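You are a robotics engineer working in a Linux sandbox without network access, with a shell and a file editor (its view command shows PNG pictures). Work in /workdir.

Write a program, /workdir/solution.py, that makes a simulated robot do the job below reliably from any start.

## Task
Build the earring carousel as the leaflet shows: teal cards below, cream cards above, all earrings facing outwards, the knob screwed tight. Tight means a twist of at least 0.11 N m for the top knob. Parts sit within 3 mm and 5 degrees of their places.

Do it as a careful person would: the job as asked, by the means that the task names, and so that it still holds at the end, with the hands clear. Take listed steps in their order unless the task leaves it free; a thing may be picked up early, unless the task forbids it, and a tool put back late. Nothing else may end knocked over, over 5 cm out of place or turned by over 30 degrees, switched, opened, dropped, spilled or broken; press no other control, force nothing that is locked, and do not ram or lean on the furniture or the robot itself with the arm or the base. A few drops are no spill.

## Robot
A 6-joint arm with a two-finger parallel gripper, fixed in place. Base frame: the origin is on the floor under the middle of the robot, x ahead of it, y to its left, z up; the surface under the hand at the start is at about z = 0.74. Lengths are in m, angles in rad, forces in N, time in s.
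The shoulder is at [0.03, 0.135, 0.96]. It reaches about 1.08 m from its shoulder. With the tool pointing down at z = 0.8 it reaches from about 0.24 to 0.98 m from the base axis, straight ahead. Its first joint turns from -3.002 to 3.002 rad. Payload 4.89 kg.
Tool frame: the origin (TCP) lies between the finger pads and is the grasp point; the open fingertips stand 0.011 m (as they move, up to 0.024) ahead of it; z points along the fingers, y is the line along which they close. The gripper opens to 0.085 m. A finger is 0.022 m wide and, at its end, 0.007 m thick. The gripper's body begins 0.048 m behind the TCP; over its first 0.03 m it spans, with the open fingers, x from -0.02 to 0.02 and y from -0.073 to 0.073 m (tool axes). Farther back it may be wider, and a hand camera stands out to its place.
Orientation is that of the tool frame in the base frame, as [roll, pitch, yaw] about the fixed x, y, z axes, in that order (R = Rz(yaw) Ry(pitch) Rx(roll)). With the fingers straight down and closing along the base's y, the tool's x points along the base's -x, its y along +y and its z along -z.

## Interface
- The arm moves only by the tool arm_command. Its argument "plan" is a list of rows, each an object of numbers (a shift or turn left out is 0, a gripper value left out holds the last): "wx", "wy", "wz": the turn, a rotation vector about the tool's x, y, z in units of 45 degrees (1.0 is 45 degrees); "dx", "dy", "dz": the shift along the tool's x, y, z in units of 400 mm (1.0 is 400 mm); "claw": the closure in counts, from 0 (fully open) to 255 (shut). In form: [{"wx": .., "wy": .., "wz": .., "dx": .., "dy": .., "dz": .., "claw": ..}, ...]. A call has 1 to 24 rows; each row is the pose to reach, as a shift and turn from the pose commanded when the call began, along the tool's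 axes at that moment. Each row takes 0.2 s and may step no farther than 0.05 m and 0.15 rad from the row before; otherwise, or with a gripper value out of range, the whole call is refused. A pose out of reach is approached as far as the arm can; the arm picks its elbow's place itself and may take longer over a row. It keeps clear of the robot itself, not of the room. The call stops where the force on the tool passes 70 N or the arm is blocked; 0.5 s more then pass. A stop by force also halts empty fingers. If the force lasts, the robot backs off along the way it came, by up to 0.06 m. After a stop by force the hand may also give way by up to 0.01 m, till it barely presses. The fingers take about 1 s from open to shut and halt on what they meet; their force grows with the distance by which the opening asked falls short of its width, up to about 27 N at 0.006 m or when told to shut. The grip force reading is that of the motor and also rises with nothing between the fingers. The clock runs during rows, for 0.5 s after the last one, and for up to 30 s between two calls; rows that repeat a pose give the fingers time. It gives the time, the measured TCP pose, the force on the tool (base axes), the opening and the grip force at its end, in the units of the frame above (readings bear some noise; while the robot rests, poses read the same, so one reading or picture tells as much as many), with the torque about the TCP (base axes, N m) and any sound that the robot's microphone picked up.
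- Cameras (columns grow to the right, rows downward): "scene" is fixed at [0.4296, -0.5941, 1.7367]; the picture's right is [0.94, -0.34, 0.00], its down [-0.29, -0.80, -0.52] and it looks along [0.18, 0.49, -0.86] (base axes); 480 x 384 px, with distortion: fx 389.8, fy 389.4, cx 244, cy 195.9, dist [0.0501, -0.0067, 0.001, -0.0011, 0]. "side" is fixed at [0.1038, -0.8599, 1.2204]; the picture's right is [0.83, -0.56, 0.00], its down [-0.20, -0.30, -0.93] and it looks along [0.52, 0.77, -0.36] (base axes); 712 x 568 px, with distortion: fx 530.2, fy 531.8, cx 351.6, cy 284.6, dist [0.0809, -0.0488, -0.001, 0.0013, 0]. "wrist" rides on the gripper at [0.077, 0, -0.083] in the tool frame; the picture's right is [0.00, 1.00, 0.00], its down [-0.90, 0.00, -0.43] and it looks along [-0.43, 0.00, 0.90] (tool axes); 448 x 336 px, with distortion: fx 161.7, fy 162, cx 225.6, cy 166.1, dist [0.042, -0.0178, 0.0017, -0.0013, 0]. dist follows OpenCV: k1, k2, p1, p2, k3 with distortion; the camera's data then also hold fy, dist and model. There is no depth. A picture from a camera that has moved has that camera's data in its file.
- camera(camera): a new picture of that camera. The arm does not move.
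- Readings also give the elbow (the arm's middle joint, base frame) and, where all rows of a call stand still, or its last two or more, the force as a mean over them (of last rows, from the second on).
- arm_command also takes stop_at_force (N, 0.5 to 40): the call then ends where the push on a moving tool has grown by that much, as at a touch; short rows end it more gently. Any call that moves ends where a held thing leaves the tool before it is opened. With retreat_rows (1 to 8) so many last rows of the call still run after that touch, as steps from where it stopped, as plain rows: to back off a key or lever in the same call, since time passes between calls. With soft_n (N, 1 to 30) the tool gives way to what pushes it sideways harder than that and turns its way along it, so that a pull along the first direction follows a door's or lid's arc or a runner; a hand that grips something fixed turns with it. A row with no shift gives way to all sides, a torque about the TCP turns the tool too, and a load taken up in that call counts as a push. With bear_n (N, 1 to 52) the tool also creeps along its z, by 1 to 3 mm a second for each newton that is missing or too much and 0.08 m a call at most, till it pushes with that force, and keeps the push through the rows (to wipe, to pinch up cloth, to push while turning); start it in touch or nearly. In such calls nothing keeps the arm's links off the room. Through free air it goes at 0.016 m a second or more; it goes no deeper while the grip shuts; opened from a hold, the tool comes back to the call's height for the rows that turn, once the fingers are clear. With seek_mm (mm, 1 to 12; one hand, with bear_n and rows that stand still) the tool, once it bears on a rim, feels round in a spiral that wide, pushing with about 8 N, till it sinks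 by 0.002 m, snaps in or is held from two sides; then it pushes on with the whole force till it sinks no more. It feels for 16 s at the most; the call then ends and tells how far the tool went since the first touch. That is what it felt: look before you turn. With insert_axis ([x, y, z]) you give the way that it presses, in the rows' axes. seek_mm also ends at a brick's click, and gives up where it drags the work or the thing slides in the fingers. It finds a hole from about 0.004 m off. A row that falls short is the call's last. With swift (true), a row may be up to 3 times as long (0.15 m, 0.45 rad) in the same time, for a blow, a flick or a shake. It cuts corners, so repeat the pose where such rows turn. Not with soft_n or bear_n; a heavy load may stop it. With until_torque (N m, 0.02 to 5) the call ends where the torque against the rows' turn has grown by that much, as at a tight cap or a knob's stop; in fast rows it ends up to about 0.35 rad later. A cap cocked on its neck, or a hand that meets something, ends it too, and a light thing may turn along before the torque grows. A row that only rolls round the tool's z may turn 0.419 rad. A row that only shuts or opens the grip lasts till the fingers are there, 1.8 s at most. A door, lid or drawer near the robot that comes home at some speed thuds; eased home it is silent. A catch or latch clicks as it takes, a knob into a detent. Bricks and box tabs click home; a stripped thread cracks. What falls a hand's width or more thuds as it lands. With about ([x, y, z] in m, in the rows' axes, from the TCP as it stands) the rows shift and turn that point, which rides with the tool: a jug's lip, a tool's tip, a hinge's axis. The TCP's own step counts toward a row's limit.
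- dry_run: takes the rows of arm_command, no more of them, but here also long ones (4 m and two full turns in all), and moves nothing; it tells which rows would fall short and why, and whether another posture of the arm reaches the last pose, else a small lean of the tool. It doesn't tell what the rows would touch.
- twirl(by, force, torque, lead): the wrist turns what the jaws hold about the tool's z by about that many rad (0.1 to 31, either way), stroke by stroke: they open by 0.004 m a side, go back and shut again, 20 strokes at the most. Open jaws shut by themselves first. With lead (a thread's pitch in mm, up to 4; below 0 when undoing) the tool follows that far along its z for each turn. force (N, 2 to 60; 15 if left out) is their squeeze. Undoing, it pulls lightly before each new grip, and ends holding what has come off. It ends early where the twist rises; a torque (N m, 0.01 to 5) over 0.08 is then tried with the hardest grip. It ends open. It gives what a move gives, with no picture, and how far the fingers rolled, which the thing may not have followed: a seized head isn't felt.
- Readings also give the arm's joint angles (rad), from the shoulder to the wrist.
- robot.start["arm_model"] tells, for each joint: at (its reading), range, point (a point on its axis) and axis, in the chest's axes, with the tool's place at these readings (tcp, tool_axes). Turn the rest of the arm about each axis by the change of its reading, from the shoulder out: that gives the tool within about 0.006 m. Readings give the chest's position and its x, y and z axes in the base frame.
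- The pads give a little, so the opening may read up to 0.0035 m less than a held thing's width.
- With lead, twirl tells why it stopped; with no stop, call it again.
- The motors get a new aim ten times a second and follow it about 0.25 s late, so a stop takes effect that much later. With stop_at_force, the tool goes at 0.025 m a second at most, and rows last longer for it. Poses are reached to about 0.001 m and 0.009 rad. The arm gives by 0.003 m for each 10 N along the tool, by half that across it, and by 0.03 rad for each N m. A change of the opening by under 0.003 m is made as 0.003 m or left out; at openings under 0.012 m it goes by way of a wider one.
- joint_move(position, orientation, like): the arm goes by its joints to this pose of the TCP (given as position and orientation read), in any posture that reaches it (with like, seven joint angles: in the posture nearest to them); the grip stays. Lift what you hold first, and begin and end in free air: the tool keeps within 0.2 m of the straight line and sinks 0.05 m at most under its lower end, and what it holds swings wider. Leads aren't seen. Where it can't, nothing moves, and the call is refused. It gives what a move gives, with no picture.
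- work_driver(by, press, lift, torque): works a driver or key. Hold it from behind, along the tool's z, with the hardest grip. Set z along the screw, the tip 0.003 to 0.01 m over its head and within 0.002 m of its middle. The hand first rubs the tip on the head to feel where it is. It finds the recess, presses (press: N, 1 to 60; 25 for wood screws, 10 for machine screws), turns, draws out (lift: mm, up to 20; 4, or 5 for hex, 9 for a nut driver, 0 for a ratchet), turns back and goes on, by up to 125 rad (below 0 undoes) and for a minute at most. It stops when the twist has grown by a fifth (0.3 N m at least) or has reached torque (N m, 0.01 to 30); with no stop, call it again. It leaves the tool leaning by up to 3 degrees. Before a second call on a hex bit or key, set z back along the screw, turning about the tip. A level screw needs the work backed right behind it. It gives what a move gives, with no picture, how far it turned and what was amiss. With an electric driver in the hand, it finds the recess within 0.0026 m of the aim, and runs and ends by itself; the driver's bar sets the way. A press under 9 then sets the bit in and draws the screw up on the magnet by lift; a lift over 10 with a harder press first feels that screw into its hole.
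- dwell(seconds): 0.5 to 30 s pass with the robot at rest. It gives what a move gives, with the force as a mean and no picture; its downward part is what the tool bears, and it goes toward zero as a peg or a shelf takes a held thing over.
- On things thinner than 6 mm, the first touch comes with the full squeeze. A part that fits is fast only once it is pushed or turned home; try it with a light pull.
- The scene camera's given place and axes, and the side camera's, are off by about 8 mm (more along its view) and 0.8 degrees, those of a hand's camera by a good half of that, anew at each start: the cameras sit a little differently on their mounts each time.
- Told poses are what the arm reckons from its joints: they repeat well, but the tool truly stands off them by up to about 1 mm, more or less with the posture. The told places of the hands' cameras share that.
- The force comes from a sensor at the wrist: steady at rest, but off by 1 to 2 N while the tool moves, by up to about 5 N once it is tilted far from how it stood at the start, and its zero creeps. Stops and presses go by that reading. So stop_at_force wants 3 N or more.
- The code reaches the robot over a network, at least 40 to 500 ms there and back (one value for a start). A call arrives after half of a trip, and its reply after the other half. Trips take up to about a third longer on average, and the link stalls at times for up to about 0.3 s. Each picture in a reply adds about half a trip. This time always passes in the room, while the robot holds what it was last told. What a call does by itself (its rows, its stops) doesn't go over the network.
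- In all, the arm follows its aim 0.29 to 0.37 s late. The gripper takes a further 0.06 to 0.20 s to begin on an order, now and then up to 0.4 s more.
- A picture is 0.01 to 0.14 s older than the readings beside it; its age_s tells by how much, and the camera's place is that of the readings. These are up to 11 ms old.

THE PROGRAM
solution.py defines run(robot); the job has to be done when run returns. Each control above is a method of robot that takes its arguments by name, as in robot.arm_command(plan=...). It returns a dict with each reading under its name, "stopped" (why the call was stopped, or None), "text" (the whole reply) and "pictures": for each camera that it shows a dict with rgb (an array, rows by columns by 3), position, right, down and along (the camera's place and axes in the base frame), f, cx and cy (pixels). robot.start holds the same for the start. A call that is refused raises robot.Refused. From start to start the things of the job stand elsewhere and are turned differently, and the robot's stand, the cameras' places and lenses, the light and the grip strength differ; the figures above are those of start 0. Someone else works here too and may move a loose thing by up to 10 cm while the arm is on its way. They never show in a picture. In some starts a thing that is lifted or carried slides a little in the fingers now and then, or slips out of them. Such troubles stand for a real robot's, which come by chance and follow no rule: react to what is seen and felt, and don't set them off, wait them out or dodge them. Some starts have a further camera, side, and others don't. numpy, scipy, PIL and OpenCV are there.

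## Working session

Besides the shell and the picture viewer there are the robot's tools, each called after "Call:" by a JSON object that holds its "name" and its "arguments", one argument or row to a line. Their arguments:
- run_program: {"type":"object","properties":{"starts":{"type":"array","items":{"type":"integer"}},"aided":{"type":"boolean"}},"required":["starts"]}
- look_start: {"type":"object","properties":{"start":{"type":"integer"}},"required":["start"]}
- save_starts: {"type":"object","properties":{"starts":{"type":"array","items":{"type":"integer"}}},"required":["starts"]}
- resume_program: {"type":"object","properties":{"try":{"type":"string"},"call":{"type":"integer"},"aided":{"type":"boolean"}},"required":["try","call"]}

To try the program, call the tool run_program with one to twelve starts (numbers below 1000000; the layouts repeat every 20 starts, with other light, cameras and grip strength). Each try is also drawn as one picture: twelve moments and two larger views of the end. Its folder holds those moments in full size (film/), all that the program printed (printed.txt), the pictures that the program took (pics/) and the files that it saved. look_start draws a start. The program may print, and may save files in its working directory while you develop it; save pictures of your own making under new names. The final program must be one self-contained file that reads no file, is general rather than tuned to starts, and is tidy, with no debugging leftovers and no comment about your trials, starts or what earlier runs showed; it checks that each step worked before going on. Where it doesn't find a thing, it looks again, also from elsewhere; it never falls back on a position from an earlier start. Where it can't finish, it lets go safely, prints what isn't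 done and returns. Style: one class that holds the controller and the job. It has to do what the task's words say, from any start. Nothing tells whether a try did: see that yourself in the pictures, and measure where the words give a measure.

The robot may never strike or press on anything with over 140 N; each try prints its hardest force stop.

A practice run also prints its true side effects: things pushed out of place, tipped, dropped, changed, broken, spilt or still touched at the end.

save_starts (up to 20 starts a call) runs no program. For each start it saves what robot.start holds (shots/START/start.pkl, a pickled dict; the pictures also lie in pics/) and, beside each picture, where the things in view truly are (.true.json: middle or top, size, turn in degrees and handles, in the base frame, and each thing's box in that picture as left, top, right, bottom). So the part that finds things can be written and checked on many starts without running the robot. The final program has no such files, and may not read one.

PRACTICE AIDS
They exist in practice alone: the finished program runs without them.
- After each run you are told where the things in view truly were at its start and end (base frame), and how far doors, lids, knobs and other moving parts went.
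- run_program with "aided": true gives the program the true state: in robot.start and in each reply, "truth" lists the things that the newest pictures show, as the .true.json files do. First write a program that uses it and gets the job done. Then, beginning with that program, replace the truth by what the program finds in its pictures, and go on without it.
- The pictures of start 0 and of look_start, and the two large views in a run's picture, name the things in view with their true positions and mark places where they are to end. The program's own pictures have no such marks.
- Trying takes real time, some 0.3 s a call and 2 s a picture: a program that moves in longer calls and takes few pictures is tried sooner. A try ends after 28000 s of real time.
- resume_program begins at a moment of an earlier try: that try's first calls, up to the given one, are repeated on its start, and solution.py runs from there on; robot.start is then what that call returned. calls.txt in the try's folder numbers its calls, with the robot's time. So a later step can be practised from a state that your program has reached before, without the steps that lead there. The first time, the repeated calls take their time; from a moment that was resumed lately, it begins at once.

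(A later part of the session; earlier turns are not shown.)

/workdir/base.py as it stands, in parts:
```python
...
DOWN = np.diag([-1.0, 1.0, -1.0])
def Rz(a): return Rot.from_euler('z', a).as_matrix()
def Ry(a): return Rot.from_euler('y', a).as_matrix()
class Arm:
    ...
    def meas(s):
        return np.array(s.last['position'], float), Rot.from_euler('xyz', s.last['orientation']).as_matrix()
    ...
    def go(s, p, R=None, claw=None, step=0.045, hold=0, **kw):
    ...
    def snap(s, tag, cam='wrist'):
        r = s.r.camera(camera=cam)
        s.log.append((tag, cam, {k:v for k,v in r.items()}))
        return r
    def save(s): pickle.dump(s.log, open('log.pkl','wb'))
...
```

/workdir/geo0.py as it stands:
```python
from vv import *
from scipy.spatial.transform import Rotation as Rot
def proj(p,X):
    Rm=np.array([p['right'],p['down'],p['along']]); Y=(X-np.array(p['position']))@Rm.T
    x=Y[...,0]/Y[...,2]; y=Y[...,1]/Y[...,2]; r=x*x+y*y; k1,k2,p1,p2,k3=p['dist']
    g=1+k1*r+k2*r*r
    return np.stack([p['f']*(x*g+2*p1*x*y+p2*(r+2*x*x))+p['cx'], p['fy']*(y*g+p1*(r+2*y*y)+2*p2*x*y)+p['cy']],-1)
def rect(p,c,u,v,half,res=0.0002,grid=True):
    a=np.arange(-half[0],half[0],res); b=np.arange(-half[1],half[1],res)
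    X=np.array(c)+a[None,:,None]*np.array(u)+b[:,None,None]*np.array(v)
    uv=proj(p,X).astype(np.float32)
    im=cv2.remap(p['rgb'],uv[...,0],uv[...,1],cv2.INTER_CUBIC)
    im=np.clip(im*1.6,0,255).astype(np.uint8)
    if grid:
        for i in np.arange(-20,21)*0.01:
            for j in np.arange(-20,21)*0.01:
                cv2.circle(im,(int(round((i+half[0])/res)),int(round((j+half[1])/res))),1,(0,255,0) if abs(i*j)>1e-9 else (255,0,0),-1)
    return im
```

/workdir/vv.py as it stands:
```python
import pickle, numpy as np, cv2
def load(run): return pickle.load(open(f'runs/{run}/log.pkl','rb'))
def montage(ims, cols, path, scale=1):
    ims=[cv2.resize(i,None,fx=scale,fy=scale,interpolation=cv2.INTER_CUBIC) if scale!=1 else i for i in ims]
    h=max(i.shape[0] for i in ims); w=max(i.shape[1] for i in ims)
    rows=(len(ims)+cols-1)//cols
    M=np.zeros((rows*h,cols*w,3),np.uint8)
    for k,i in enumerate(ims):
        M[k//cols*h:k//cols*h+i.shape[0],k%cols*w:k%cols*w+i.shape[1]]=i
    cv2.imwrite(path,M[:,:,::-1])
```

View /workdir/v/a.png

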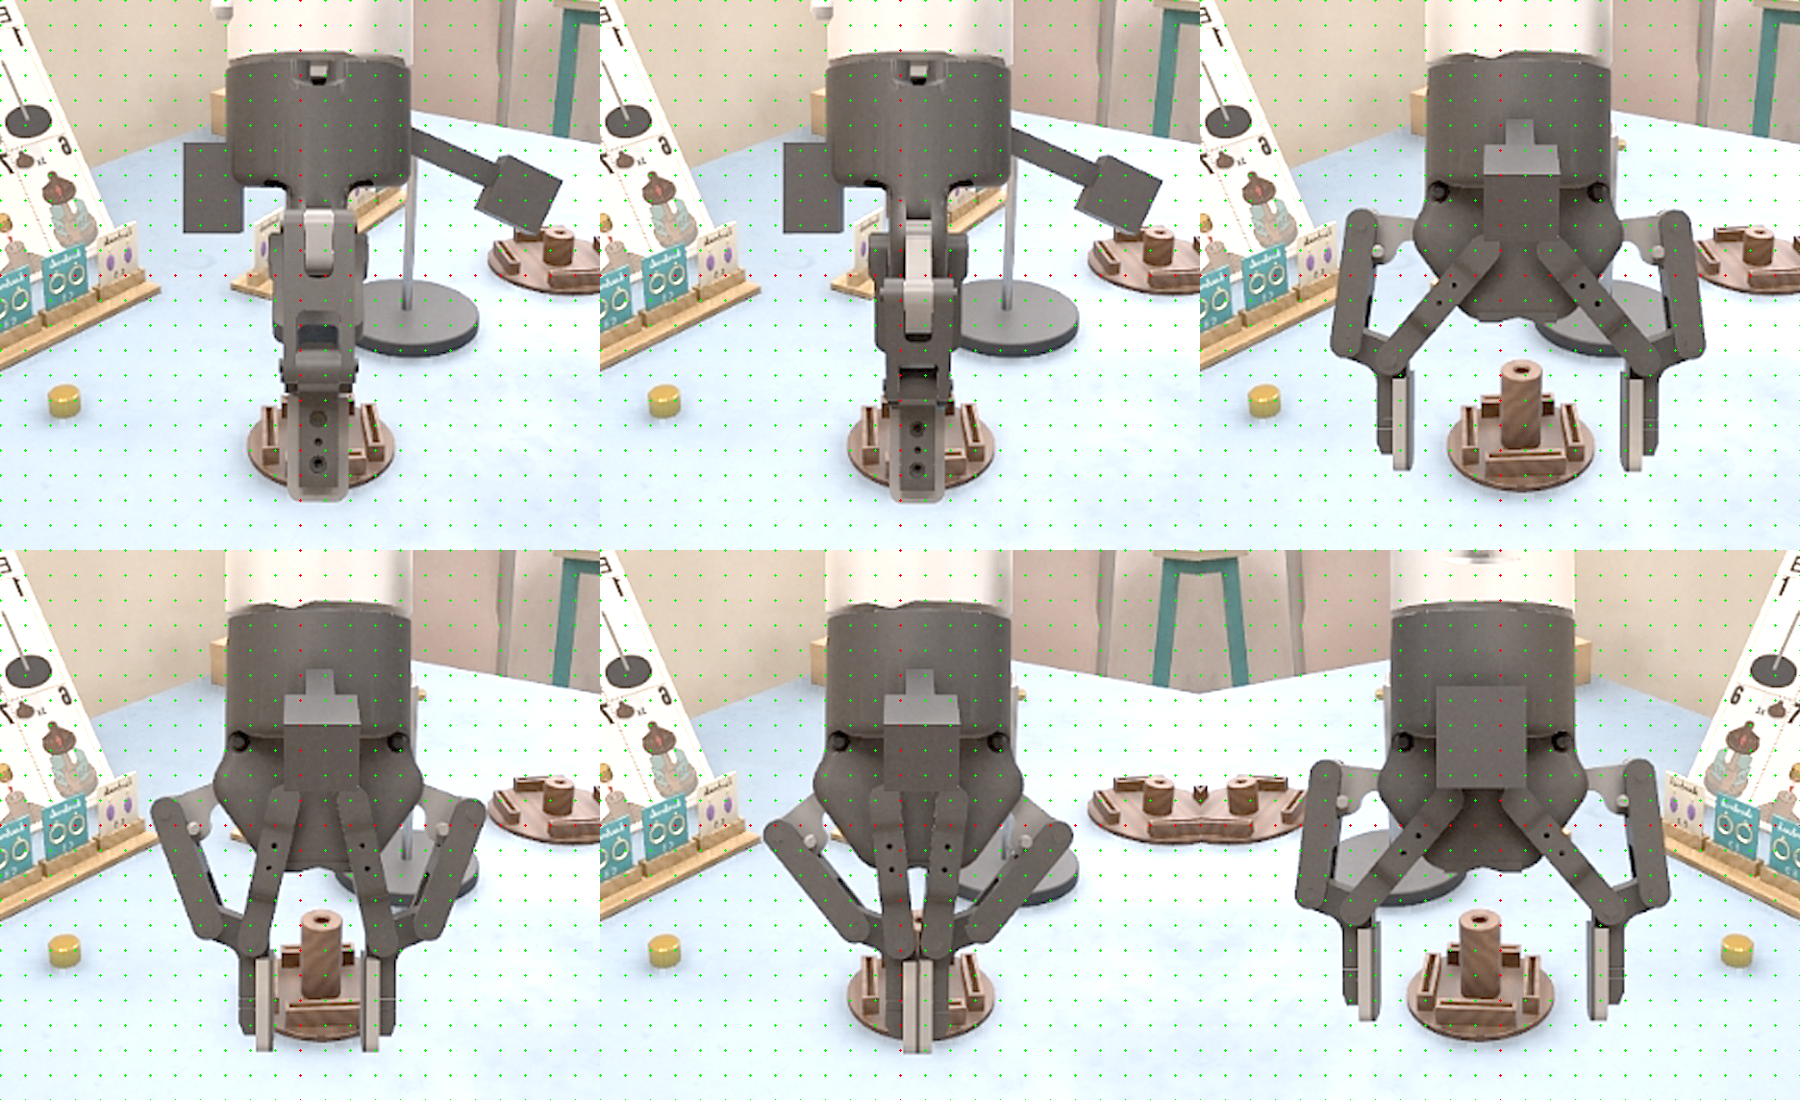

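View /workdir/v/b.png

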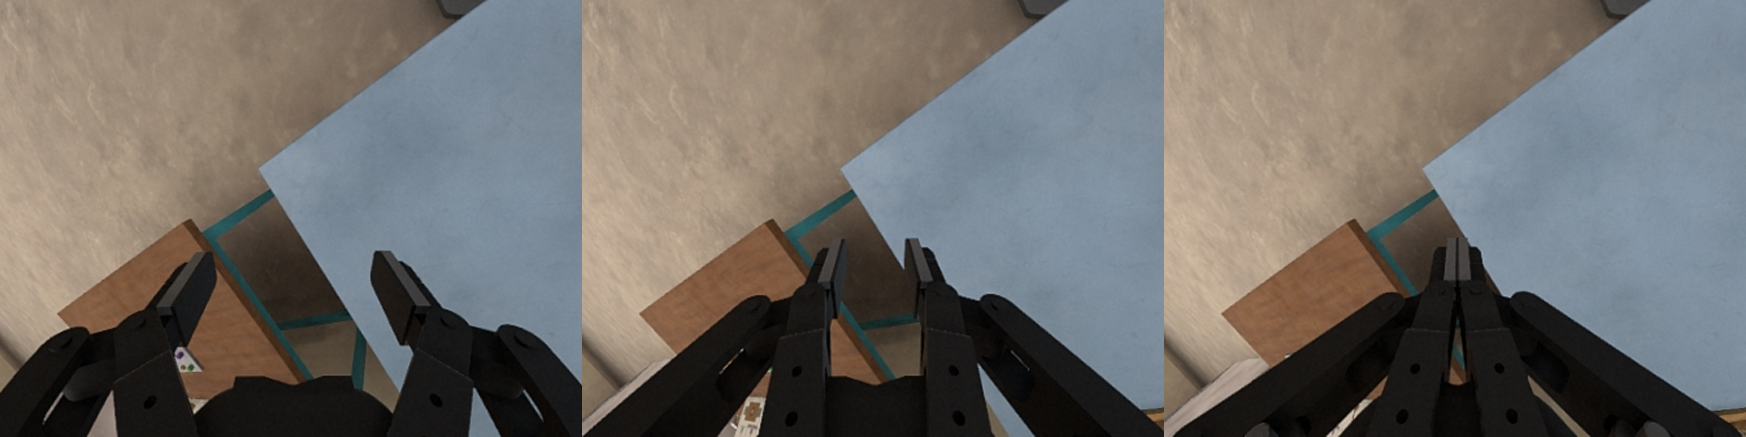

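```bash
cd /workdir; cat > e3.py <<'E'
def T(A,name):
    return [ (t['centre'],t['yaw'],t['tilt']) for t in A.last['truth'] if t['name']==name]
def run(robot):
    A = Arm(robot)
    p=np.array([0.55,0.2,1.0])
    A.go(p,DOWN)
    for d in ([0,0,0],[0.0005,0,0],[0.001,0,0],[0.001,0.001,0],[0.001,0.001,-0.002],[0.004,0.001,-0.002],[0.01,0.01,-0.01],[0.01,0.01,-0.04],[0.01,0.01,-0.07],[0.01,0.01,-0.07],[0.01,0.01,-0.04],[0,0,0]):
        A.go(p+d,DOWN)
    def fine(p,R):
        A.go(p,R)
        for k in range(2):
            pm,Rm=A.meas()
            A.go(A.p+p-pm, R@Rm.T@A.R)
            pm,Rm=A.meas(); print('   fine',np.round((pm-p)*1e3,2),np.round(Rot.from_matrix(Rm@R.T).as_rotvec()*1e3,1))
    th=np.radians(40); up=np.array([0,0,1.])
    def thread(name,c,g,gz,yaw0,yaw1,claw,seat):
        R=Rz(yaw0)@Ry(-th)@DOWN
        p=np.array([c[0],c[1],0.74+gz])-R@g
        A.go(p+0.26*up,R,claw=claw); A.go(p+0.05*up,R); A.snap('pre'); fine(p,R); A.snap('at')
        r=A.go(A.p,A.R,claw=255,hold=2); print(r['text']); A.snap('gripped')
        A.go(A.p+0.26*up); A.snap('lifted'); print(T(A,name),A.last['ft_force'])
        R=Rz(yaw1)@Ry(-th)@DOWN
        p=np.array([0.538,-0.06,0.943+gz])-R@g
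        A.go(p+0.05*up,R); fine(p+0.005*up,R); A.snap('over'); A.snap('over','side'); print(T(A,name))
        for z in (0.012,0.03,0.06,0.1,0.14,0.943-seat-0.005,0.943-seat+0.01):
            q=A.p.copy(); q[2]=p[2]-z
            r=A.go(q,stop_at_force=5); print(T(A,name),T(A,'carousel foot'),r['ft_torque'])
            if r['stopped']: print(r['text']); break
        A.snap('down'); A.snap('down','side')
        A.go(A.p,claw=claw,hold=2); A.snap('open'); print(T(A,name),T(A,'carousel foot'))
        A.go(A.p+A.R@np.array([0,0,-0.06])); A.go(A.p+0.22*up)
    thread('bearing ring',[0.797,0.428],np.array([0.010,0,0.0225]),0.002,0.5,-0.3,100,0.756)
    thread('large tier',[0.469,0.152],np.array([0.004,0,0.012]),0.024,-0.9,-0.9,100,0.766)
    A.save()
E
cat base.py e3.py > solution.py
```

```text
(no output)
```

Call:
{"name": "run_program", "arguments": {
  "starts": [0],
  "aided": true
}}

```text
start 0: the program ran to its end; ended at 85 s after 72 calls; force stops 0; side effects: none; picture: runs/004_start0/film.png
truly, at the start (base frame, m): carousel foot middle [0.538, -0.06, 0.842], turned 79.0 degrees; bearing ring middle [0.797, 0.428, 0.745], turned 68.0 degrees; spacer tube middle [0.786, 0.105, 0.767], turned -164.0 degrees; large tier middle [0.469, 0.152, 0.76], turned -132.0 degrees; earring card middle [0.718, 0.209, 0.782], turned -94.0 degrees; earring card middle [0.705, 0.005, 0.782], turned -94.0 degrees; earring card middle [0.807, -0.246, 0.782], turned -87.0 degrees; earring card middle [0.81, -0.313, 0.782], turned -87.0 degrees; small tier middle [0.49, -0.281, 0.775], turned -128.0 degrees; earring card middle [0.713, 0.141, 0.782], turned -94.0 degrees; earring card middle [0.7, -0.063, 0.782], turned -94.0 degrees; earring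 card middle [0.803, -0.178, 0.782], turned -87.0 degrees; earring card middle [0.817, -0.449, 0.782], turned -87.0 degrees; top knob middle [0.694, -0.358, 0.749], turned 153.0 degrees; earring card middle [0.709, 0.073, 0.782], turned -94.0 degrees; card rack middle [0.711, 0.073, 0.751], turned -94.0 degrees
truly, at the end (base frame, m): carousel foot middle [0.538, -0.06, 0.842], turned 79.0 degrees; spacer tube middle [0.786, 0.105, 0.767], turned -164.0 degrees; large tier middle [0.538, -0.06, 0.786], turned -130.0 degrees; earring card middle [0.718, 0.209, 0.782], turned -94.0 degrees; earring card middle [0.705, 0.005, 0.782], turned -94.0 degrees; earring card middle [0.807, -0.246, 0.782], turned -87.0 degrees; earring card middle [0.81, -0.313, 0.782], turned -87.0 degrees; small tier middle [0.49, -0.281, 0.775], turned -128.0 degrees; earring card middle [0.713, 0.141, 0.782], turned -94.0 degrees; earring card middle [0.7, -0.063, 0.782], turned -94.0 degrees; earring card middle [0.803, -0.178, 0.782], turned -87.0 degrees; earring card middle [0.817, -0.449, 0.782], turned -87.0 degrees; top knob middle [0.694, -0.358, 0.749], turned 153.0 degrees; earring card middle [0.709, 0.073, 0.782], turned -94.0 degrees; card rack middle [0.711, 0.073, 0.751], turned -94.0 degrees
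 t 67.6
   fine [ 0.09  1.06 -0.16] [ 5.3 -3.2 -0.7]
[([0.538, -0.058, 0.968], -131.0, 0)]
go [ 0.5357 -0.0553  0.9668] err mm [-0.33 -0.43  0.44] mrad [ 3.8 -7.4 -5. ] F [-0.2, 0.4, -0.8] w 0.0328 26.9 t 69.5
[([0.538, -0.058, 0.952], -131.0, 0)] [([0.538, -0.06, 0.842], 79.0, 0)] [-0.08, 0.0, 0.01]
go [ 0.5357 -0.0553  0.9488] err mm [-0.23 -1.13  0.44] mrad [ 3.8 -7.4 -5. ] F [0.0, 0.4, -0.8] w 0.0328 26.4 t 71.0
[([0.538, -0.059, 0.933], -131.0, 0)] [([0.538, -0.06, 0.842], 79.0, 0)] [-0.09, 0.02, -0.03]
go [ 0.5357 -0.0553  0.9188] err mm [-0.33 -1.23  0.14] mrad [ 3.8 -7.4 -5. ] F [-0.3, 0.9, -0.3] w 0.0328 26.9 t 72.9
[([0.538, -0.059, 0.903], -131.0, 0)] [([0.538, -0.06, 0.842], 79.0, 0)] [-0.1, 0.04, -0.02]
go [ 0.5357 -0.0553  0.8788] err mm [-0.03 -1.13  0.14] mrad [ 3.8 -7.4 -5. ] F [-0.6, 0.6, -0.4] w 0.0328 26.4 t 75.3
[([0.538, -0.059, 0.863], -131.0, 1)] [([0.538, -0.06, 0.842], 79.0, 0)] [-0.08, 0.01, 0.01]
go [ 0.5357 -0.0553  0.8388] err mm [-0.13 -1.23  0.64] mrad [ 2.  -6.8 -5.3] F [-1.1, 0.1, -0.9] w 0.0328 26.8 t 77.7
[([0.538, -0.059, 0.824], -131.0, 0)] [([0.538, -0.06, 0.842], 79.0, 0)] [-0.08, -0.03, 0.05]
STOPPED stopped in row 1: the force on the tool changed by as much as was asked; the commanded pose now lies on the row's line, as far along as the tool got
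go [ 0.5358 -0.0564  0.8224] err mm [0. 0. 0.] mrad [0. 0. 0.] F [-2.1, 0.0, -0.8] w 0.0328 26.7 t 79.4
[([0.538, -0.059, 0.807], -131.0, 0)] [([0.538, -0.06, 0.842], 79.0, 0)] [-0.1, -0.05, 0.05]
clock: 79.4
position: [0.5358, -0.0564, 0.8224]
orientation: [3.14, 0.698, 2.237]
ft_force: [-2.1, 0.0, -0.8]
ft_torque: [-0.1, -0.05, 0.05]
width: 0.0328
finger_force: 26.7
joint angles: [-0.185, 0.476, 0.0, 2.456, 3.496, 2.007, 0.592]
elbow: [0.2531, -0.0289, 1.3378]
joints allow a turn about the tool's z of: [2.443, -3.491]
chest position: [-0.0001, -0.0, 0.96]
chest axes: [[1.0, 0.0, 0.0001], [0.0, 1.0, 0.0], [-0.0001, 0.0, 1.0]]
stopped in row 1: the force on the tool changed by as much as was asked; the commanded pose now lies on the row's line, as far along as the tool got
go [ 0.5358 -0.0564  0.8224] err mm [ 0.1  0.  -0.1] mrad [0. 0. 0.] F [-0.9, 0.7, -0.7] w 0.052 0.1 t 81.6
[([0.538, -0.06, 0.786], -130.0, 0)] [([0.538, -0.06, 0.842], 79.0, 0)]
go [ 0.5119 -0.0261  0.8684] err mm [-0.49  0.14  0.43] mrad [1.  2.  3.2] F [-0.3, 0.0, -0.6] w 0.052 0.0 t 83.0
go [ 0.5119 -0.0261  1.0884] err mm [ 0.11 -0.36  0.43] mrad [1.4 3.1 2.7] F [-0.8, 0.1, -0.5] w 0.052 0.1 t 84.9
```

```bash
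cd /workdir; grep -v -E "^(clock|position|orientation|ft_|width|finger|joint|elbow|chest)" runs/004_start0/printed.txt | head -62 | cut -c1-160; python3 - <<'E'
from geo0 import *
L=load('004_start0')
ims=[]
for tag,cam,r in L:
    im=r['pictures'][cam]['rgb']
    if cam=='side': im=im[80:416,80:528]
    if tag in('at','open'): continue
    ims.append(im[:,50:400])
montage(ims,7,'v/a.png',0.8)
E
```

```text
go [0.55 0.2  1.  ] err mm [ 0.1 -0.3  0.3] mrad [ 1.6  2.  -0.4] F [0.0, 0.3, 0.3] w 0.0851 0.1 t 1.1
go [0.55 0.2  1.  ] err mm [-0.2 -0.2  0.3] mrad [-0.6  0.  -0.4] F [-0.4, 0.3, 0.4] w 0.0851 0.1 t 2.1
go [0.5505 0.2    1.    ] err mm [-0.7 -0.2  0.3] mrad [-0.6  0.  -0.4] F [0.0, 0.3, 0.4] w 0.0851 0.1 t 3.0
go [0.551 0.2   1.   ] err mm [-0.2 -0.5  0. ] mrad [-0.6  0.  -0.4] F [-0.2, 0.3, 0.5] w 0.0851 0.0 t 4.0
go [0.551 0.201 1.   ] err mm [ 0.2 -0.7  0. ] mrad [-0.6  0.  -0.4] F [-0.4, 0.6, 0.5] w 0.0851 0.1 t 5.0
go [0.551 0.201 0.998] err mm [0.5 0.5 0.4] mrad [-0.6  0.  -0.4] F [-0.3, 0.5, 0.3] w 0.0851 0.0 t 5.9
go [0.554 0.201 0.998] err mm [-0.5 -0.4  0.2] mrad [-0.6  2.  -0.4] F [0.5, 0.7, 0.3] w 0.0851 0.1 t 6.8
go [0.56 0.21 0.99] err mm [ 0.2  0.3 -0.4] mrad [-1.6  2.  -0.4] F [0.3, 0.3, 0.9] w 0.0851 0.0 t 7.8
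go [0.56 0.21 0.96] err mm [ 0.1 -0.2  0.4] mrad [-0.6  0.  -0.4] F [0.5, 0.0, -0.3] w 0.0851 0.0 t 8.8
go [0.56 0.21 0.93] err mm [ 0.1  0.2 -0.1] mrad [-0.6  2.  -0.4] F [-0.6, 0.5, 0.5] w 0.0851 0.1 t 9.7
go [0.56 0.21 0.93] err mm [0.1 0.2 0.2] mrad [-0.6  0.  -0.4] F [-0.2, 0.1, 0.2] w 0.0851 0.1 t 10.7
go [0.56 0.21 0.96] err mm [-0.1  0.3  0.3] mrad [-0.6  0.  -0.4] F [0.1, 0.0, -0.5] w 0.0851 0.0 t 11.6
go [0.55 0.2  1.  ] err mm [-0.6 -0.1  0.6] mrad [ 1.6 -2.  -0.4] F [0.5, 0.7, -0.6] w 0.0851 0.0 t 12.6
go [0.791  0.4247 1.0257] err mm [-0.73 -0.04  0.34] mrad [-1.   7.6 -2.1] F [0.0, 0.1, -0.4] w 0.0524 0.1 t 14.9
go [0.791  0.4247 0.8157] err mm [-0.43  0.16  0.04] mrad [ 3.7  2.2 -0.8] F [-0.1, 1.0, -0.3] w 0.0524 0.1 t 16.7
go [0.791  0.4247 0.7657] err mm [-0.13  0.26  0.24] mrad [ 2.4  1.4 -2.1] F [-0.7, 0.3, -0.1] w 0.0524 0.0 t 18.0
go [0.7912 0.4245 0.7654] err mm [-0.46  0.42  0.37] mrad [ 5.1  5.4 -2.9] F [-0.7, 0.3, 0.0] w 0.0524 0.1 t 19.0
   fine [-0.33  0.16  0.14] [ 2.7  3.9 -0.8]
go [0.7915 0.4243 0.7653] err mm [-0.79  0.48  0.41] mrad [ 5.5 -1.1  4.4] F [-0.7, 0.0, -0.5] w 0.0524 0.1 t 19.9
   fine [-0.33  0.06  0.04] [ 0.4 -6.5  7.3]
go [0.7915 0.4243 0.7653] err mm [-0.49  0.38  0.51] mrad [ 5.5 -1.1  4.4] F [-0.5, -0.1, 0.0] w 0.0331 27.2 t 22.1
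mean force: [-0.58, 0.07, -0.15]
go [0.7915 0.4243 1.0253] err mm [-0.49 -0.42 -0.39] mrad [4.6 0.7 4.4] F [0.3, 0.4, -0.9] w 0.0331 26.7 t 24.3
[([0.797, 0.427, 1.004], 68.0, 0)] [0.3, 0.4, -0.9]
go [ 0.5315 -0.058   1.0187] err mm [-0.7   0.29 -0.26] mrad [-1.7 -1.4  4.4] F [-0.4, 0.8, 0.2] w 0.0328 26.4 t 27.9
go [ 0.5315 -0.058   0.9737] err mm [-0.2   0.09 -0.06] mrad [-1.7 -1.4  4.4] F [-0.4, 0.8, -0.1] w 0.0328 27.1 t 29.0
go [ 0.5317 -0.0581  0.9737] err mm [-0.3   0.18 -0.03] mrad [-3.4 -2.8 -0.2] F [-1.0, 0.7, 0.2] w 0.0328 27.5 t 30.0
   fine [-0.1   0.09  0.04] [-1.7 -1.4 -4.6]
go [ 0.5318 -0.0582  0.9737] err mm [-0.4   0.17 -0.29] mrad [-2.5  4.3  4.2] F [0.1, 0.5, 0.1] w 0.0328 27.0 t 30.9
   fine [-0.1  -0.01 -0.26] [0.9 7.2 4.4]
[([0.538, -0.06, 0.953], 18.0, 1)]
go [ 0.5318 -0.0582  0.9567] err mm [-0.2   0.47 -0.36] mrad [-1.   3.9  5.4] F [-0.9, 0.5, -0.1] w 0.0328 27.1 t 32.8
[([0.538, -0.06, 0.935], 18.0, 1)] [([0.538, -0.06, 0.842], 79.0, 0)] [-0.09, -0.04, -0.02]
go [ 0.5318 -0.0582  0.9387] err mm [0.2  0.17 0.14] mrad [-2.5  4.3  4.2] F [-0.2, 0.1, 0.0] w 0.0328 27.3 t 34.3
[([0.538, -0.06, 0.918], 18.0, 1)] [([0.538, -0.06, 0.842], 79.0, 0)] [-0.06, 0.06, 0.0]
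go [ 0.5318 -0.0582  0.9087] err mm [-0.2   0.27 -0.16] mrad [-1.   3.9  5.4] F [-0.4, 0.8, -0.1] w 0.0328 27.0 t 36.2
[([0.538, -0.06, 0.888], 18.0, 1)] [([0.538, -0.06, 0.842], 79.0, 0)] [-0.13, 0.04, -0.07]
go [ 0.5318 -0.0582  0.8687] err mm [-0.2   0.47  0.14] mrad [-2.5  4.3  4.2] F [-1.1, 1.1, -0.3] w 0.0328 26.6 t 38.6
[([0.538, -0.059, 0.848], 18.0, 1)] [([0.538, -0.06, 0.842], 79.0, 0)] [-0.17, -0.08, -0.07]
go [ 0.5318 -0.0582  0.8287] err mm [-0.1   0.37  0.04] mrad [-2.5  4.3  4.2] F [-1.1, 0.7, -0.2] w 0.0328 27.0 t 40.9
[([0.538, -0.06, 0.808], 18.0, 1)] [([0.538, -0.06, 0.842], 79.0, 0)] [-0.11, -0.06, -0.03]
go [ 0.5318 -0.0582  0.7867] err mm [-0.1   0.67  0.34] mrad [-2.5  4.3  4.2] F [-0.6, 0.5, -0.1] w 0.0328 26.6 t 43.4
[([0.538, -0.059, 0.766], 18.0, 1)] [([0.538, -0.06, 0.842], 79.0, 0)] [-0.1, 0.0, -0.02]
STOPPED stopped in row 1: the force on the tool changed by as much as was asked; the commanded pose now lies on the row's line, as far along as the tool got
go [ 0.5316 -0.0574  0.7819] err mm [0. 0. 0.] mrad [0. 0. 0.] F [-1.4, 0.9, 0.5] w 0.0328 27.1 t 44.6
[([0.538, -0.059, 0.761], 17.0, 0)] [([0.538, -0.06, 0.842], 79.0, 0)] [-0.14, -0.07, -0.06]
stopped in row 1: the force on the tool changed by as much as was asked; the commanded pose now lies on the row's line, as far along as the tool got
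go [ 0.5316 -0.0574  0.7819] err mm [0.1 0.  0. ] mrad [-0.9  0.3  1.2] F [-0.8, 0.4, -0.4] w 0.0517 0.0 t 46.8
[([0.538, -0.059, 0.761], 17.0, 0)] [([0.538, -0.06, 0.842], 79.0, 0)]
go [ 0.495  -0.0463  0.8281] err mm [ 0.08 -0.64  0.06] mrad [0. 0. 0.] F [-0.8, 0.6, -0.2] w 0.0517 0.0 t 48.2
go [ 0.495  -0.0463  1.0481] err mm [-0.12 -1.24 -1.14] mrad [0. 0. 0.] F [-0.7, 0.2, -0.5] w 0.0517 0.0 t 50.8
go [0.4661 0.1556 1.0358] err mm [-0.11  0.06 -0.16] mrad [-1.5 -7.6 -3.3] F [-0.2, 0.4, 0.5] w 0.0517 0.1 t 52.6
go [0.4661 0.1556 0.8258] err mm [ 1.09 -0.74 -0.26] mrad [ 0.7 -3.9 -4.6] F [-0.7, 1.0, 0.7] w 0.0517 0.1 t 55.3
go [0.4661 0.1556 0.7758] err mm [ 0.59 -0.64  0.14] mrad [ 0.7 -3.9 -4.6] F [-0.4, 0.4, 1.4] w 0.0517 0.1 t 56.6
go [0.4655 0.1563 0.7756] err mm [0.38 0.12 0.17] mrad [ 1.  -7.2 -0.9] F [-0.8, 0.6, 0.1] w 0.0517 0.1 t 57.6
   fine [-0.21  0.76  0.04] [ 0.2 -3.3  3.7]
go [0.4657 0.1555 0.7756] err mm [ 0.87 -0.53  0.21] mrad [ 5.8 -1.9 -5.6] F [-0.3, 0.5, 0.2] w 0.0517 0.0 t 58.5
   fine [ 0.49 -0.64  0.04] [ 4.8  5.4 -4.6]
go [0.4657 0.1555 0.7756] err mm [ 0.77 -0.43  0.21] mrad [ 5.8 -1.9 -5.6] F [-0.3, 0.9, 0.0] w 0.0328 27.2 t 60.5
mean force: [-0.22, 0.85, 0.3]
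go [0.4657 0.1555 1.0356] err mm [-0.43 -0.83  0.31] mrad [ 3.4 -3.7 -4.5] F [-0.4, 0.9, -0.6] w 0.0328 27.5 t 62.7
[([0.468, 0.152, 1.02], -132.0, 0)] [-0.4, 0.9, -0.6]
```

View /workdir/v/a.png

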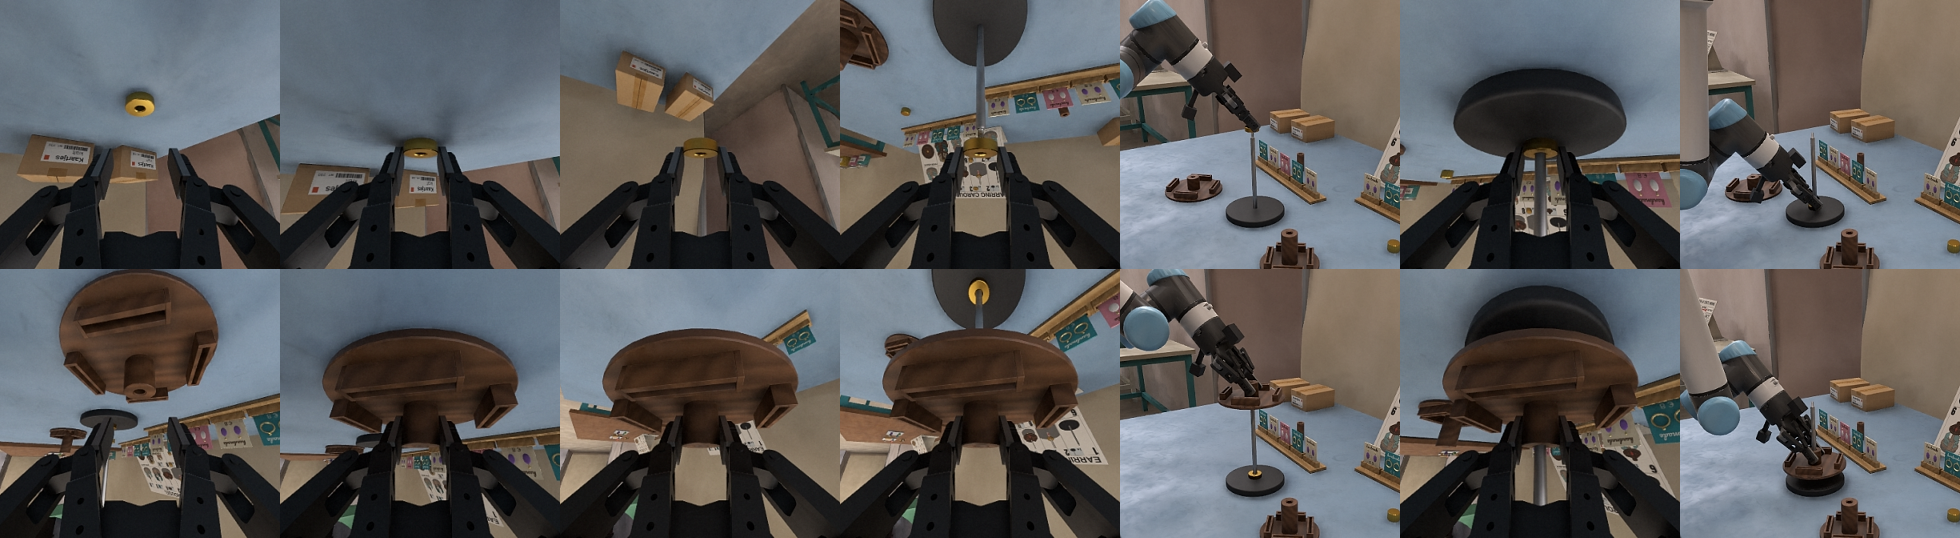

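```bash
cd /workdir; cat > e4.py <<'E'
import io, contextlib
def T(A,name,near=None):
    return [ (t['centre'],t['yaw'],t['tilt']) for t in A.last['truth'] if t['name']==name and (near is None or np.linalg.norm(np.array(t['centre'])-near)<0.07)]
def run(robot):
    A = Arm(robot); up=np.array([0,0,1.])
    def quiet(*a,**k):
        with contextlib.redirect_stdout(io.StringIO()): return A.go(*a,**k)
    quiet([0.55,0.15,1.1],DOWN)
    R0=Rz(0.4)@Ry(0.3)@DOWN; p=np.array([0.55,0.15,1.1]); quiet(p,R0)
    for i in range(12):
        quiet(p+[0.0003*i,0,0],R0); pm,Rm=A.meas(); print('x',i*3,np.round((pm-p)*1e3,1),np.round(Rot.from_matrix(Rm@R0.T).as_rotvec()*1e3,0))
    for i in range(10):
        quiet(p,Rz(0.002*i)@R0); pm,Rm=A.meas(); print('r',i*2,np.round((pm-p)*1e3,1),np.round(Rot.from_matrix(Rm@R0.T).as_rotvec()*1e3,0))
    tier=[t for t in A.last['truth'] if t['name']=='large tier'][0]; c=np.array([0.538,-0.06,0.]); ty=np.radians(tier['yaw'])
    def card(cx,cy,cyaw,k,side,tilt,rad,floor,ty):
        n=np.radians(cyaw-90)   # facing
        g=np.array([0.0,0,0.016]); 
        R=Rz(n+side*np.pi/2+np.pi)@Ry(-tilt)@DOWN
        p=np.array([cx-0.0,cy,0.807])-R@g
        quiet([A.p[0],A.p[1],1.06]); quiet([0.65,cy,1.06],DOWN); quiet(p+0.15*up,R,claw=190); quiet(p+0.03*up,R); A.snap('cpre'); A.go(p,R); A.snap('cat')
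        A.go(p,R,claw=255,hold=2); print(T(A,'earring card',p))
        A.go(p+0.03*up,R); A.snap('clift'); print(T(A,'earring card',p)); quiet(p+0.23*up,R)
        a=ty+k*np.pi/2
        R=Rz(a+side*np.pi/2+np.pi)@Ry(-tilt)@DOWN
        q=c+rad*np.array([np.cos(a),np.sin(a),0])+(floor+0.059)*up-R@g
        quiet([0.65,0,1.06],DOWN); quiet([q[0],q[1],1.06],R); A.go(q+0.05*up,R); A.snap('cover'); A.go(q+0.02*up,R); A.snap('cover'); A.snap('cover','side'); print(T(A,'earring card',q))
        A.go(q-0.004*up,R,stop_at_force=4); print('dz',A.meas()[0][2]-q[2],T(A,'earring card',q-0.03*up), A.last.get('sound'))
        A.go(A.p,R,claw=200,hold=2); print(T(A,'earring card',q-0.03*up),T(A,'large tier'),T(A,'small tier')); quiet(A.p+0.2*up); A.snap('cdone')
    card(0.719,0.209,-94,1,1,-0.5,0.059,0.772,ty)
    card(0.706,0.005,-94,2,-1,0.5,0.059,0.772,ty)
    def thread(name,c,g,gz,th,yaw0,yaw1,claw,seat):
        R=Rz(yaw0)@Ry(-th)@DOWN
        p=np.array([c[0],c[1],0.74+gz])-R@g
        quiet([A.p[0],A.p[1],1.06],DOWN)
        quiet(p+0.26*up,R,claw=claw); quiet(p+0.05*up,R); A.snap('pre'); A.go(p,R)
        r=A.go(A.p,A.R,claw=255,hold=2)
        A.go(A.p+0.26*up); A.snap('lifted'); print(T(A,name),A.last['ft_force'])
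        R=Rz(yaw1)@Ry(-th)@DOWN
        p=np.array([0.538,-0.06,0.943+gz])-R@g
        quiet(p+0.05*up,R); A.go(p+0.005*up,R); A.snap('over'); print(T(A,name))
        if name=='top knob': return
        q=A.p.copy(); q[2]=p[2]-(0.943-seat+0.01)
        r=A.go(q,stop_at_force=8); print(T(A,name),T(A,'carousel foot'),r['ft_torque'])
        A.go(A.p,claw=claw,hold=2); print(T(A,name),T(A,'carousel foot'))
        quiet(A.p+A.R@np.array([0,0,-0.03])); quiet(A.p+0.1*up)
    thread('spacer tube',[0.786,0.105],np.array([0.0,0,0.010]),0.043,-0.5,0.3,0,100,0.806)
    thread('small tier',[0.49,-0.281],np.array([0.0,0,0.008]),0.055,0,0,0,100,0.861)
    thread('top knob',[0.694,-0.358],np.array([0.0,0,0.0225]),0.004,0,0,0,100,0.861)
    r=A.go(A.p-0.025*up,stop_at_force=4); print(T(A,'top knob'))
    for k in range(3):
        r=robot.twirl(by=12,force=15,torque=0.16,lead=1.0); A.last=r
        print({a:b for a,b in r.items() if a not in('truth','text','pictures','chest axes','chest position','elbow','joint angles')}); print(T(A,'top knob'),T(A,'small tier'),T(A,'large tier'),T(A,'carousel foot'))
        A.snap('twirl')
        if r['stopped']: break
    A.p,A.R=A.meas(); quiet(A.p+0.1*up); A.snap('end'); A.snap('end','side')
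    A.save()
E
cat base.py e4.py > solution.py; tail -2 runs/004_start0/calls.txt
```

```text
71 83.0 s arm_command
72 84.9 s arm_command
```

Call:
{"name": "resume_program", "arguments": {
  "try": "004_start0",
  "call": 72,
  "aided": true
}}

```text
start 0: the program ran to its end; ended at 379 s after 119 calls; force stops 0; side effects: none; picture: runs/005_start0/film.png
truly, at the start (base frame, m): carousel foot middle [0.538, -0.06, 0.842], turned 79.0 degrees; bearing ring middle [0.797, 0.428, 0.745], turned 68.0 degrees; spacer tube middle [0.786, 0.105, 0.767], turned -164.0 degrees; large tier middle [0.469, 0.152, 0.76], turned -132.0 degrees; earring card middle [0.718, 0.209, 0.782], turned -94.0 degrees; earring card middle [0.705, 0.005, 0.782], turned -94.0 degrees; earring card middle [0.807, -0.246, 0.782], turned -87.0 degrees; earring card middle [0.81, -0.313, 0.782], turned -87.0 degrees; small tier middle [0.49, -0.281, 0.775], turned -128.0 degrees; earring card middle [0.713, 0.141, 0.782], turned -94.0 degrees; earring card middle [0.7, -0.063, 0.782], turned -94.0 degrees; earring card middle [0.803, -0.178, 0.782], turned -87.0 degrees; earring card middle [0.817, -0.449, 0.782], turned -87.0 degrees; top knob middle [0.694, -0.358, 0.749], turned 153.0 degrees; earring card middle [0.709, 0.073, 0.782], turned -94.0 degrees; card rack middle [0.711, 0.073, 0.751], turned -94.0 degrees
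truly, at the end (base frame, m): carousel foot middle [0.538, -0.06, 0.842], turned 79.0 degrees; spacer tube middle [0.416, -0.062, 0.751], turned 90.0 degrees; large tier middle [0.538, -0.06, 0.786], turned -130.0 degrees; earring card middle [0.583, -0.096, 0.806], turned 50.0 degrees; earring card middle [0.572, -0.011, 0.812], turned 140.0 degrees; earring card middle [0.807, -0.246, 0.782], turned -87.0 degrees; earring card middle [0.81, -0.313, 0.782], turned -87.0 degrees; small tier middle [0.497, -0.293, 0.775], turned -123.0 degrees; earring card middle [0.715, 0.141, 0.782], turned -94.0 degrees; earring card middle [0.701, -0.063, 0.782], turned -94.0 degrees; earring card middle [0.803, -0.178, 0.782], turned -87.0 degrees; earring card middle [0.817, -0.449, 0.782], turned -87.0 degrees; top knob middle [0.538, -0.06, 0.942], turned -109.0 degrees; earring card middle [0.71, 0.073, 0.782], turned -94.0 degrees; card rack middle [0.712, 0.073, 0.751], turned -94.0 degrees
[0. 0. 0.] mrad [0. 0. 0.] F [0.3, 0.3, 1.7] w 0.0 16.4 t 211.3
[([0.497, -0.293, 0.775], -123.0, 0)] [([0.538, -0.06, 0.842], 79.0, 0)] [-0.03, 0.04, -0.01]
go [ 0.538  -0.0606  0.9671] err mm [0.  0.  0.1] mrad [ 0. -2. -0.] F [-0.3, 0.6, 0.6] w 0.0511 0.0 t 213.4
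[([0.497, -0.293, 0.775], -123.0, 0)] [([0.538, -0.06, 0.842], 79.0, 0)]
go [ 0.694  -0.358   0.7665] err mm [-0.5 -0.2 -0.5] mrad [1.6 0.  1.6] F [0.4, 0.2, -0.2] w 0.0511 0.0 t 222.6
go [ 0.694  -0.358   0.7665] err mm [-0.5 -0.3 -0.3] mrad [ 0.6 -2.   1.6] F [0.2, -0.2, 0.4] w 0.0256 27.5 t 224.6
go [ 0.694  -0.358   1.0265] err mm [-0.7  0.2  0.2] mrad [1.6 0.  1.6] F [0.3, -0.2, -0.7] w 0.0256 26.4 t 226.5
[([0.694, -0.358, 1.009], 153.0, 0)] [0.3, -0.2, -0.7]
go [ 0.538  -0.06    0.9745] err mm [-0.5  0.  -0.6] mrad [ 0.6 -2.   1.6] F [0.5, 0.3, -0.7] w 0.0256 27.0 t 230.0
[([0.538, -0.06, 0.957], 153.0, 0)]
STOPPED stopped in row 1: the force on the tool changed by as much as was asked; the commanded pose now lies on the row's line, as far along as the tool got
go [ 0.5378 -0.0595  0.9647] err mm [0. 0. 0.] mrad [0. 0. 0.] F [-0.1, 0.4, 0.7] w 0.0256 27.1 t 231.7
[([0.538, -0.06, 0.947], 153.0, 0)]
{'stopped': None, 'clock': 274.0, 'position': [0.5379, -0.0597, 0.9632], 'orientation': [3.142, 0.007, 0.559], 'ft_force': [-0.5, 1.0, -0.3], 'mean force': [-0.42, 0.94, -0.32], 'ft_torque': [-0.14, -0.06, -0.01], 'width': 0.0383, 'finger_force': 0.0, 'fingers rolled': 12.008, 'strokes': 5}
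[([0.538, -0.06, 0.945], -174.0, 0)] [([0.497, -0.293, 0.775], -123.0, 0)] [([0.538, -0.06, 0.786], -130.0, 0)] [([0.538, -0.06, 0.842], 79.0, 0)]
{'stopped': None, 'clock': 324.9, 'position': [0.5385, -0.059, 0.9625], 'orientation': [-3.128, 0.016, 1.124], 'ft_force': [-0.6, 0.6, 0.3], 'mean force': [-0.38, 0.46, 0.31], 'ft_torque': [-0.07, -0.09, -0.02], 'width': 0.0383, 'finger_force': 0.1, 'fingers rolled': 12.008, 'strokes': 5}
[([0.538, -0.06, 0.944], -142.0, 0)] [([0.497, -0.293, 0.775], -123.0, 0)] [([0.538, -0.06, 0.786], -130.0, 0)] [([0.538, -0.06, 0.842], 79.0, 0)]
{'stopped': None, 'clock': 376.7, 'position': [0.5385, -0.0593, 0.9613], 'orientation': [-3.112, -0.002, 1.693], 'ft_force': [-0.8, 0.5, 0.0], 'mean force': [-0.61, 0.31, 0.02], 'ft_torque': [-0.05, -0.1, -0.02], 'width': 0.0389, 'finger_force': 0.0, 'fingers rolled': 12.008, 'strokes': 5}
[([0.538, -0.06, 0.942], -109.0, 0)] [([0.497, -0.293, 0.775], -123.0, 0)] [([0.538, -0.06, 0.786], -130.0, 0)] [([0.538, -0.06, 0.842], 79.0, 0)]
```

```bash
cd /workdir; head -66 runs/005_start0/printed.txt | cut -c1-170; python3 - <<'E'
from geo0 import *
L=load('005_start0')
ims=[]
for tag,cam,r in L[:14]:
    im=r['pictures'][cam]['rgb']
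    if cam=='side': im=im[120:456,80:528]
    ims.append(im[:,80:370])
montage(ims,7,'v/a.png',0.95)
E
```

```text
x 0 [ 0.1 -0.1 -0.1] [-0. -1.  6.]
x 3 [ 0.1 -0.1 -0.1] [-0. -1.  6.]
x 6 [ 1.3 -0.3 -0.2] [-0. -1.  6.]
x 9 [ 1.5  0.6 -0.1] [-0. -1.  6.]
x 12 [ 1.5  0.6 -0.2] [-0. -1.  6.]
x 15 [ 1.5  0.6 -0.2] [-0. -1.  6.]
x 18 [ 2.6  0.1 -0.1] [-0. -1.  6.]
x 21 [ 2.5  0.1 -0.2] [-0. -1.  6.]
x 24 [ 2.5  0.1 -0.2] [-0. -1.  6.]
x 27 [ 3.4  0.  -0.3] [-0. -1.  6.]
x 30 [ 3.8  0.6 -0.1] [-0. -1.  6.]
x 33 [ 3.9  0.7 -0.2] [-0. -1.  6.]
r 0 [ 0.6  0.8 -0.3] [-0. -1.  6.]
r 2 [ 0.7  0.6 -0.3] [-0. -1.  6.]
r 4 [ 0.7  0.6 -0.3] [-0. -1.  6.]
r 6 [ 0.7  0.6 -0.3] [-0. -1.  6.]
r 8 [ 0.7  0.6 -0.3] [-0. -1.  6.]
r 10 [ 0.7  0.6 -0.3] [ 1. -2. 13.]
r 12 [ 0.7  0.7 -0.3] [ 1. -2. 13.]
r 14 [ 0.7  0.7 -0.3] [ 1. -2. 13.]
r 16 [ 0.7  0.7 -0.3] [ 1. -2. 13.]
r 18 [ 0.7  0.7 -0.3] [ 1. -1. 22.]
go [0.7195 0.2167 0.821 ] err mm [ 1.06  0.45 -0.14] mrad [-0.1 -1.4  0.4] F [0.3, 0.1, 0.4] w 0.022 0.0 t 118.2
go [0.7195 0.2167 0.821 ] err mm [ 0.76  0.45 -0.14] mrad [ 1.  -0.4  1.8] F [-0.2, 0.1, 0.4] w 0.0043 23.6 t 120.3
[([0.72, 0.209, 0.782], -94.0, 0)]
go [0.7195 0.2167 0.851 ] err mm [ 0.56  0.25 -0.54] mrad [ 0.9 -1.5  0.4] F [-0.2, 0.4, 0.8] w 0.0043 23.9 t 121.3
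[([0.72, 0.209, 0.809], -95.0, 3)]
go [ 0.5783 -0.1038  0.895 ] err mm [ 0.93  0.5  -0.64] mrad [-1.3 -3.1 -1.4] F [0.4, 0.4, -0.3] w 0.0043 23.0 t 132.3
go [ 0.5783 -0.1038  0.865 ] err mm [ 1.03  0.4  -0.54] mrad [-0.1 -1.7 -0.4] F [0.0, 0.3, -0.4] w 0.0043 23.1 t 133.5
[([0.584, -0.097, 0.822], 49.0, 3)]
STOPPED stopped in row 1: the force on the tool changed by as much as was asked; the commanded pose now lies on the row's line, as far along as the tool got
go [ 0.5797 -0.1036  0.847 ] err mm [0. 0. 0.] mrad [0. 0. 0.] F [0.7, -0.7, -0.1] w 0.0043 22.9 t 135.7
dz 0.001958679009754105 [([0.585, -0.097, 0.805], 50.0, 2)] None
go [ 0.5797 -0.1036  0.847 ] err mm [0.1 0.  0. ] mrad [-2.8 -1.8 -0.4] F [0.2, 0.6, -0.4] w 0.018 0.0 t 137.1
[([0.585, -0.098, 0.806], 50.0, 3)] [([0.538, -0.059, 0.786], -130.0, 0)] [([0.49, -0.281, 0.775], -128.0, 0)]
go [0.7065 0.0127 0.821 ] err mm [-0.44  0.65  1.16] mrad [4.1 1.1 2.3] F [0.0, -0.1, 0.0] w 0.022 0.1 t 150.2
go [0.7065 0.0127 0.821 ] err mm [-0.54  0.35  0.96] mrad [4.2 2.9 1.3] F [-0.7, 0.2, 0.5] w 0.0043 23.0 t 152.2
[([0.706, 0.005, 0.782], -94.0, 1)]
go [0.7065 0.0127 0.851 ] err mm [-0.64  0.05  0.86] mrad [6.1 1.  2.3] F [-0.2, -0.2, 0.5] w 0.0043 23.9 t 153.1
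[([0.706, 0.005, 0.812], -94.0, 1)]
go [ 0.5818 -0.0197  0.895 ] err mm [-0.2   0.33  0.76] mrad [ 3.7 -0.5 -3.6] F [0.5, -0.3, -0.6] w 0.0043 22.7 t 164.3
go [ 0.5818 -0.0197  0.865 ] err mm [0.2  0.13 0.46] mrad [ 5.   1.  -3.6] F [1.1, 0.1, -0.8] w 0.0043 23.5 t 165.5
[([0.576, -0.015, 0.823], 139.0, 3)]
STOPPED stopped in row 1: the force on the tool changed by as much as was asked; the commanded pose now lies on the row's line, as far along as the tool got
go [ 0.5814 -0.0185  0.8603] err mm [0. 0. 0.] mrad [0. 0. 0.] F [1.3, 0.0, 0.2] w 0.0043 23.3 t 167.3
dz 0.015258679009754084 [([0.576, -0.014, 0.818], 138.0, 5)] None
go [ 0.5814 -0.0185  0.8603] err mm [-0.4 -0.7  0. ] mrad [-3.1  3.9  5.8] F [0.6, -0.1, -0.1] w 0.018 0.0 t 168.6
[([0.573, -0.01, 0.812], 141.0, 18)] [([0.538, -0.06, 0.786], -130.0, 0)] [([0.49, -0.281, 0.775], -128.0, 0)]
go [0.7906 0.1064 0.7918] err mm [-4.28 -4.52 -0.78] mrad [  0.5 -18.7  -5.8] F [0.9, -0.4, -0.2] w 0.052 0.1 t 180.7
go [0.7906 0.1064 0.7918] err mm [-4.48 -4.52 -1.08] mrad [  0.5 -18.7  -5.8] F [0.3, -0.5, -0.6] w 0.0229 26.5 t 182.6
go [0.7906 0.1064 1.0518] err mm [-9.68 -5.12  0.02] mrad [  1.7 -22.5  -5.8] F [0.1, 0.4, -0.4] w 0.0229 26.9 t 184.7
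[([0.782, 0.101, 1.029], -163.0, 0)] [0.1, 0.4, -0.4]
go [ 0.5428 -0.06    0.9998] err mm [-9.69 -3.   -5.88] mrad [ -0.4 -20.   -3.4] F [-0.2, 0.2, 0.9] w 0.0229 27.4 t 188.2
[([0.534, -0.063, 0.971], 180.0, 0)]
STOPPED stopped in row 1: the force on the tool changed by as much as was asked; the commanded pose now lies on the row's line, as far along as the tool got
go [ 0.5334 -0.063   0.9938] err mm [0. 0. 0.] mrad [0. 0. 0.] F [1.2, -0.2, 0.2] w 0.0229 27.1 t 189.6
[([0.534, -0.063, 0.971], 180.0, 1)] [([0.538, -0.06, 0.842], 79.0, 0)] [0.08, -0.03, -0.03]
go [ 0.5334 -0.063   0.9938] err mm [-0.4  0.1  0. ] mrad [ 0.9  2.  -0.5] F [0.2, 0.0, -0.5] w 0.0517 0.1 t 191.5
[([0.416, -0.062, 0.751], 90.0, 90)] [([0.538, -0.06, 0.842], 79.0, 0)]
go [ 0.49  -0.281  0.803] err mm [-1.6  0.5 -0.8] mrad [ 0.6  2.  -7.6] F [0.0, 0.7, -0.5] w 0.0517 0.0 t 200.7
go [ 0.49  -0.281  0.803] err mm [-1.6  0.6 -0.5] mrad [ 0.6 -0.  -7.6] F [-0.1, 0.8, -0.2] w 0.0328 26.2 t 202.4
STOPPED stopped in row 5: the held thing left the tool; the commanded pose is now the measured one
go [ 0.4886 -0.2809  0.9932] err mm [0. 0. 0.] mrad [0. 0. 0.] F [-0.8, 1.1, -0.4] w 0.0 21.8 t 203.9
[([0.497, -0.293, 0.775], -123.0, 0)] [-0.8, 1.1, -0.4]
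go [ 0.538 -0.06   1.011] err mm [-0.3 -0.2 -0.2] mrad [1.6 0.  1.6] F [0.4, 0.1, 0.5] w 0.0 21.9 t 208.1
[([0.497, -0.293, 0.775], -123.0, 0)]
```

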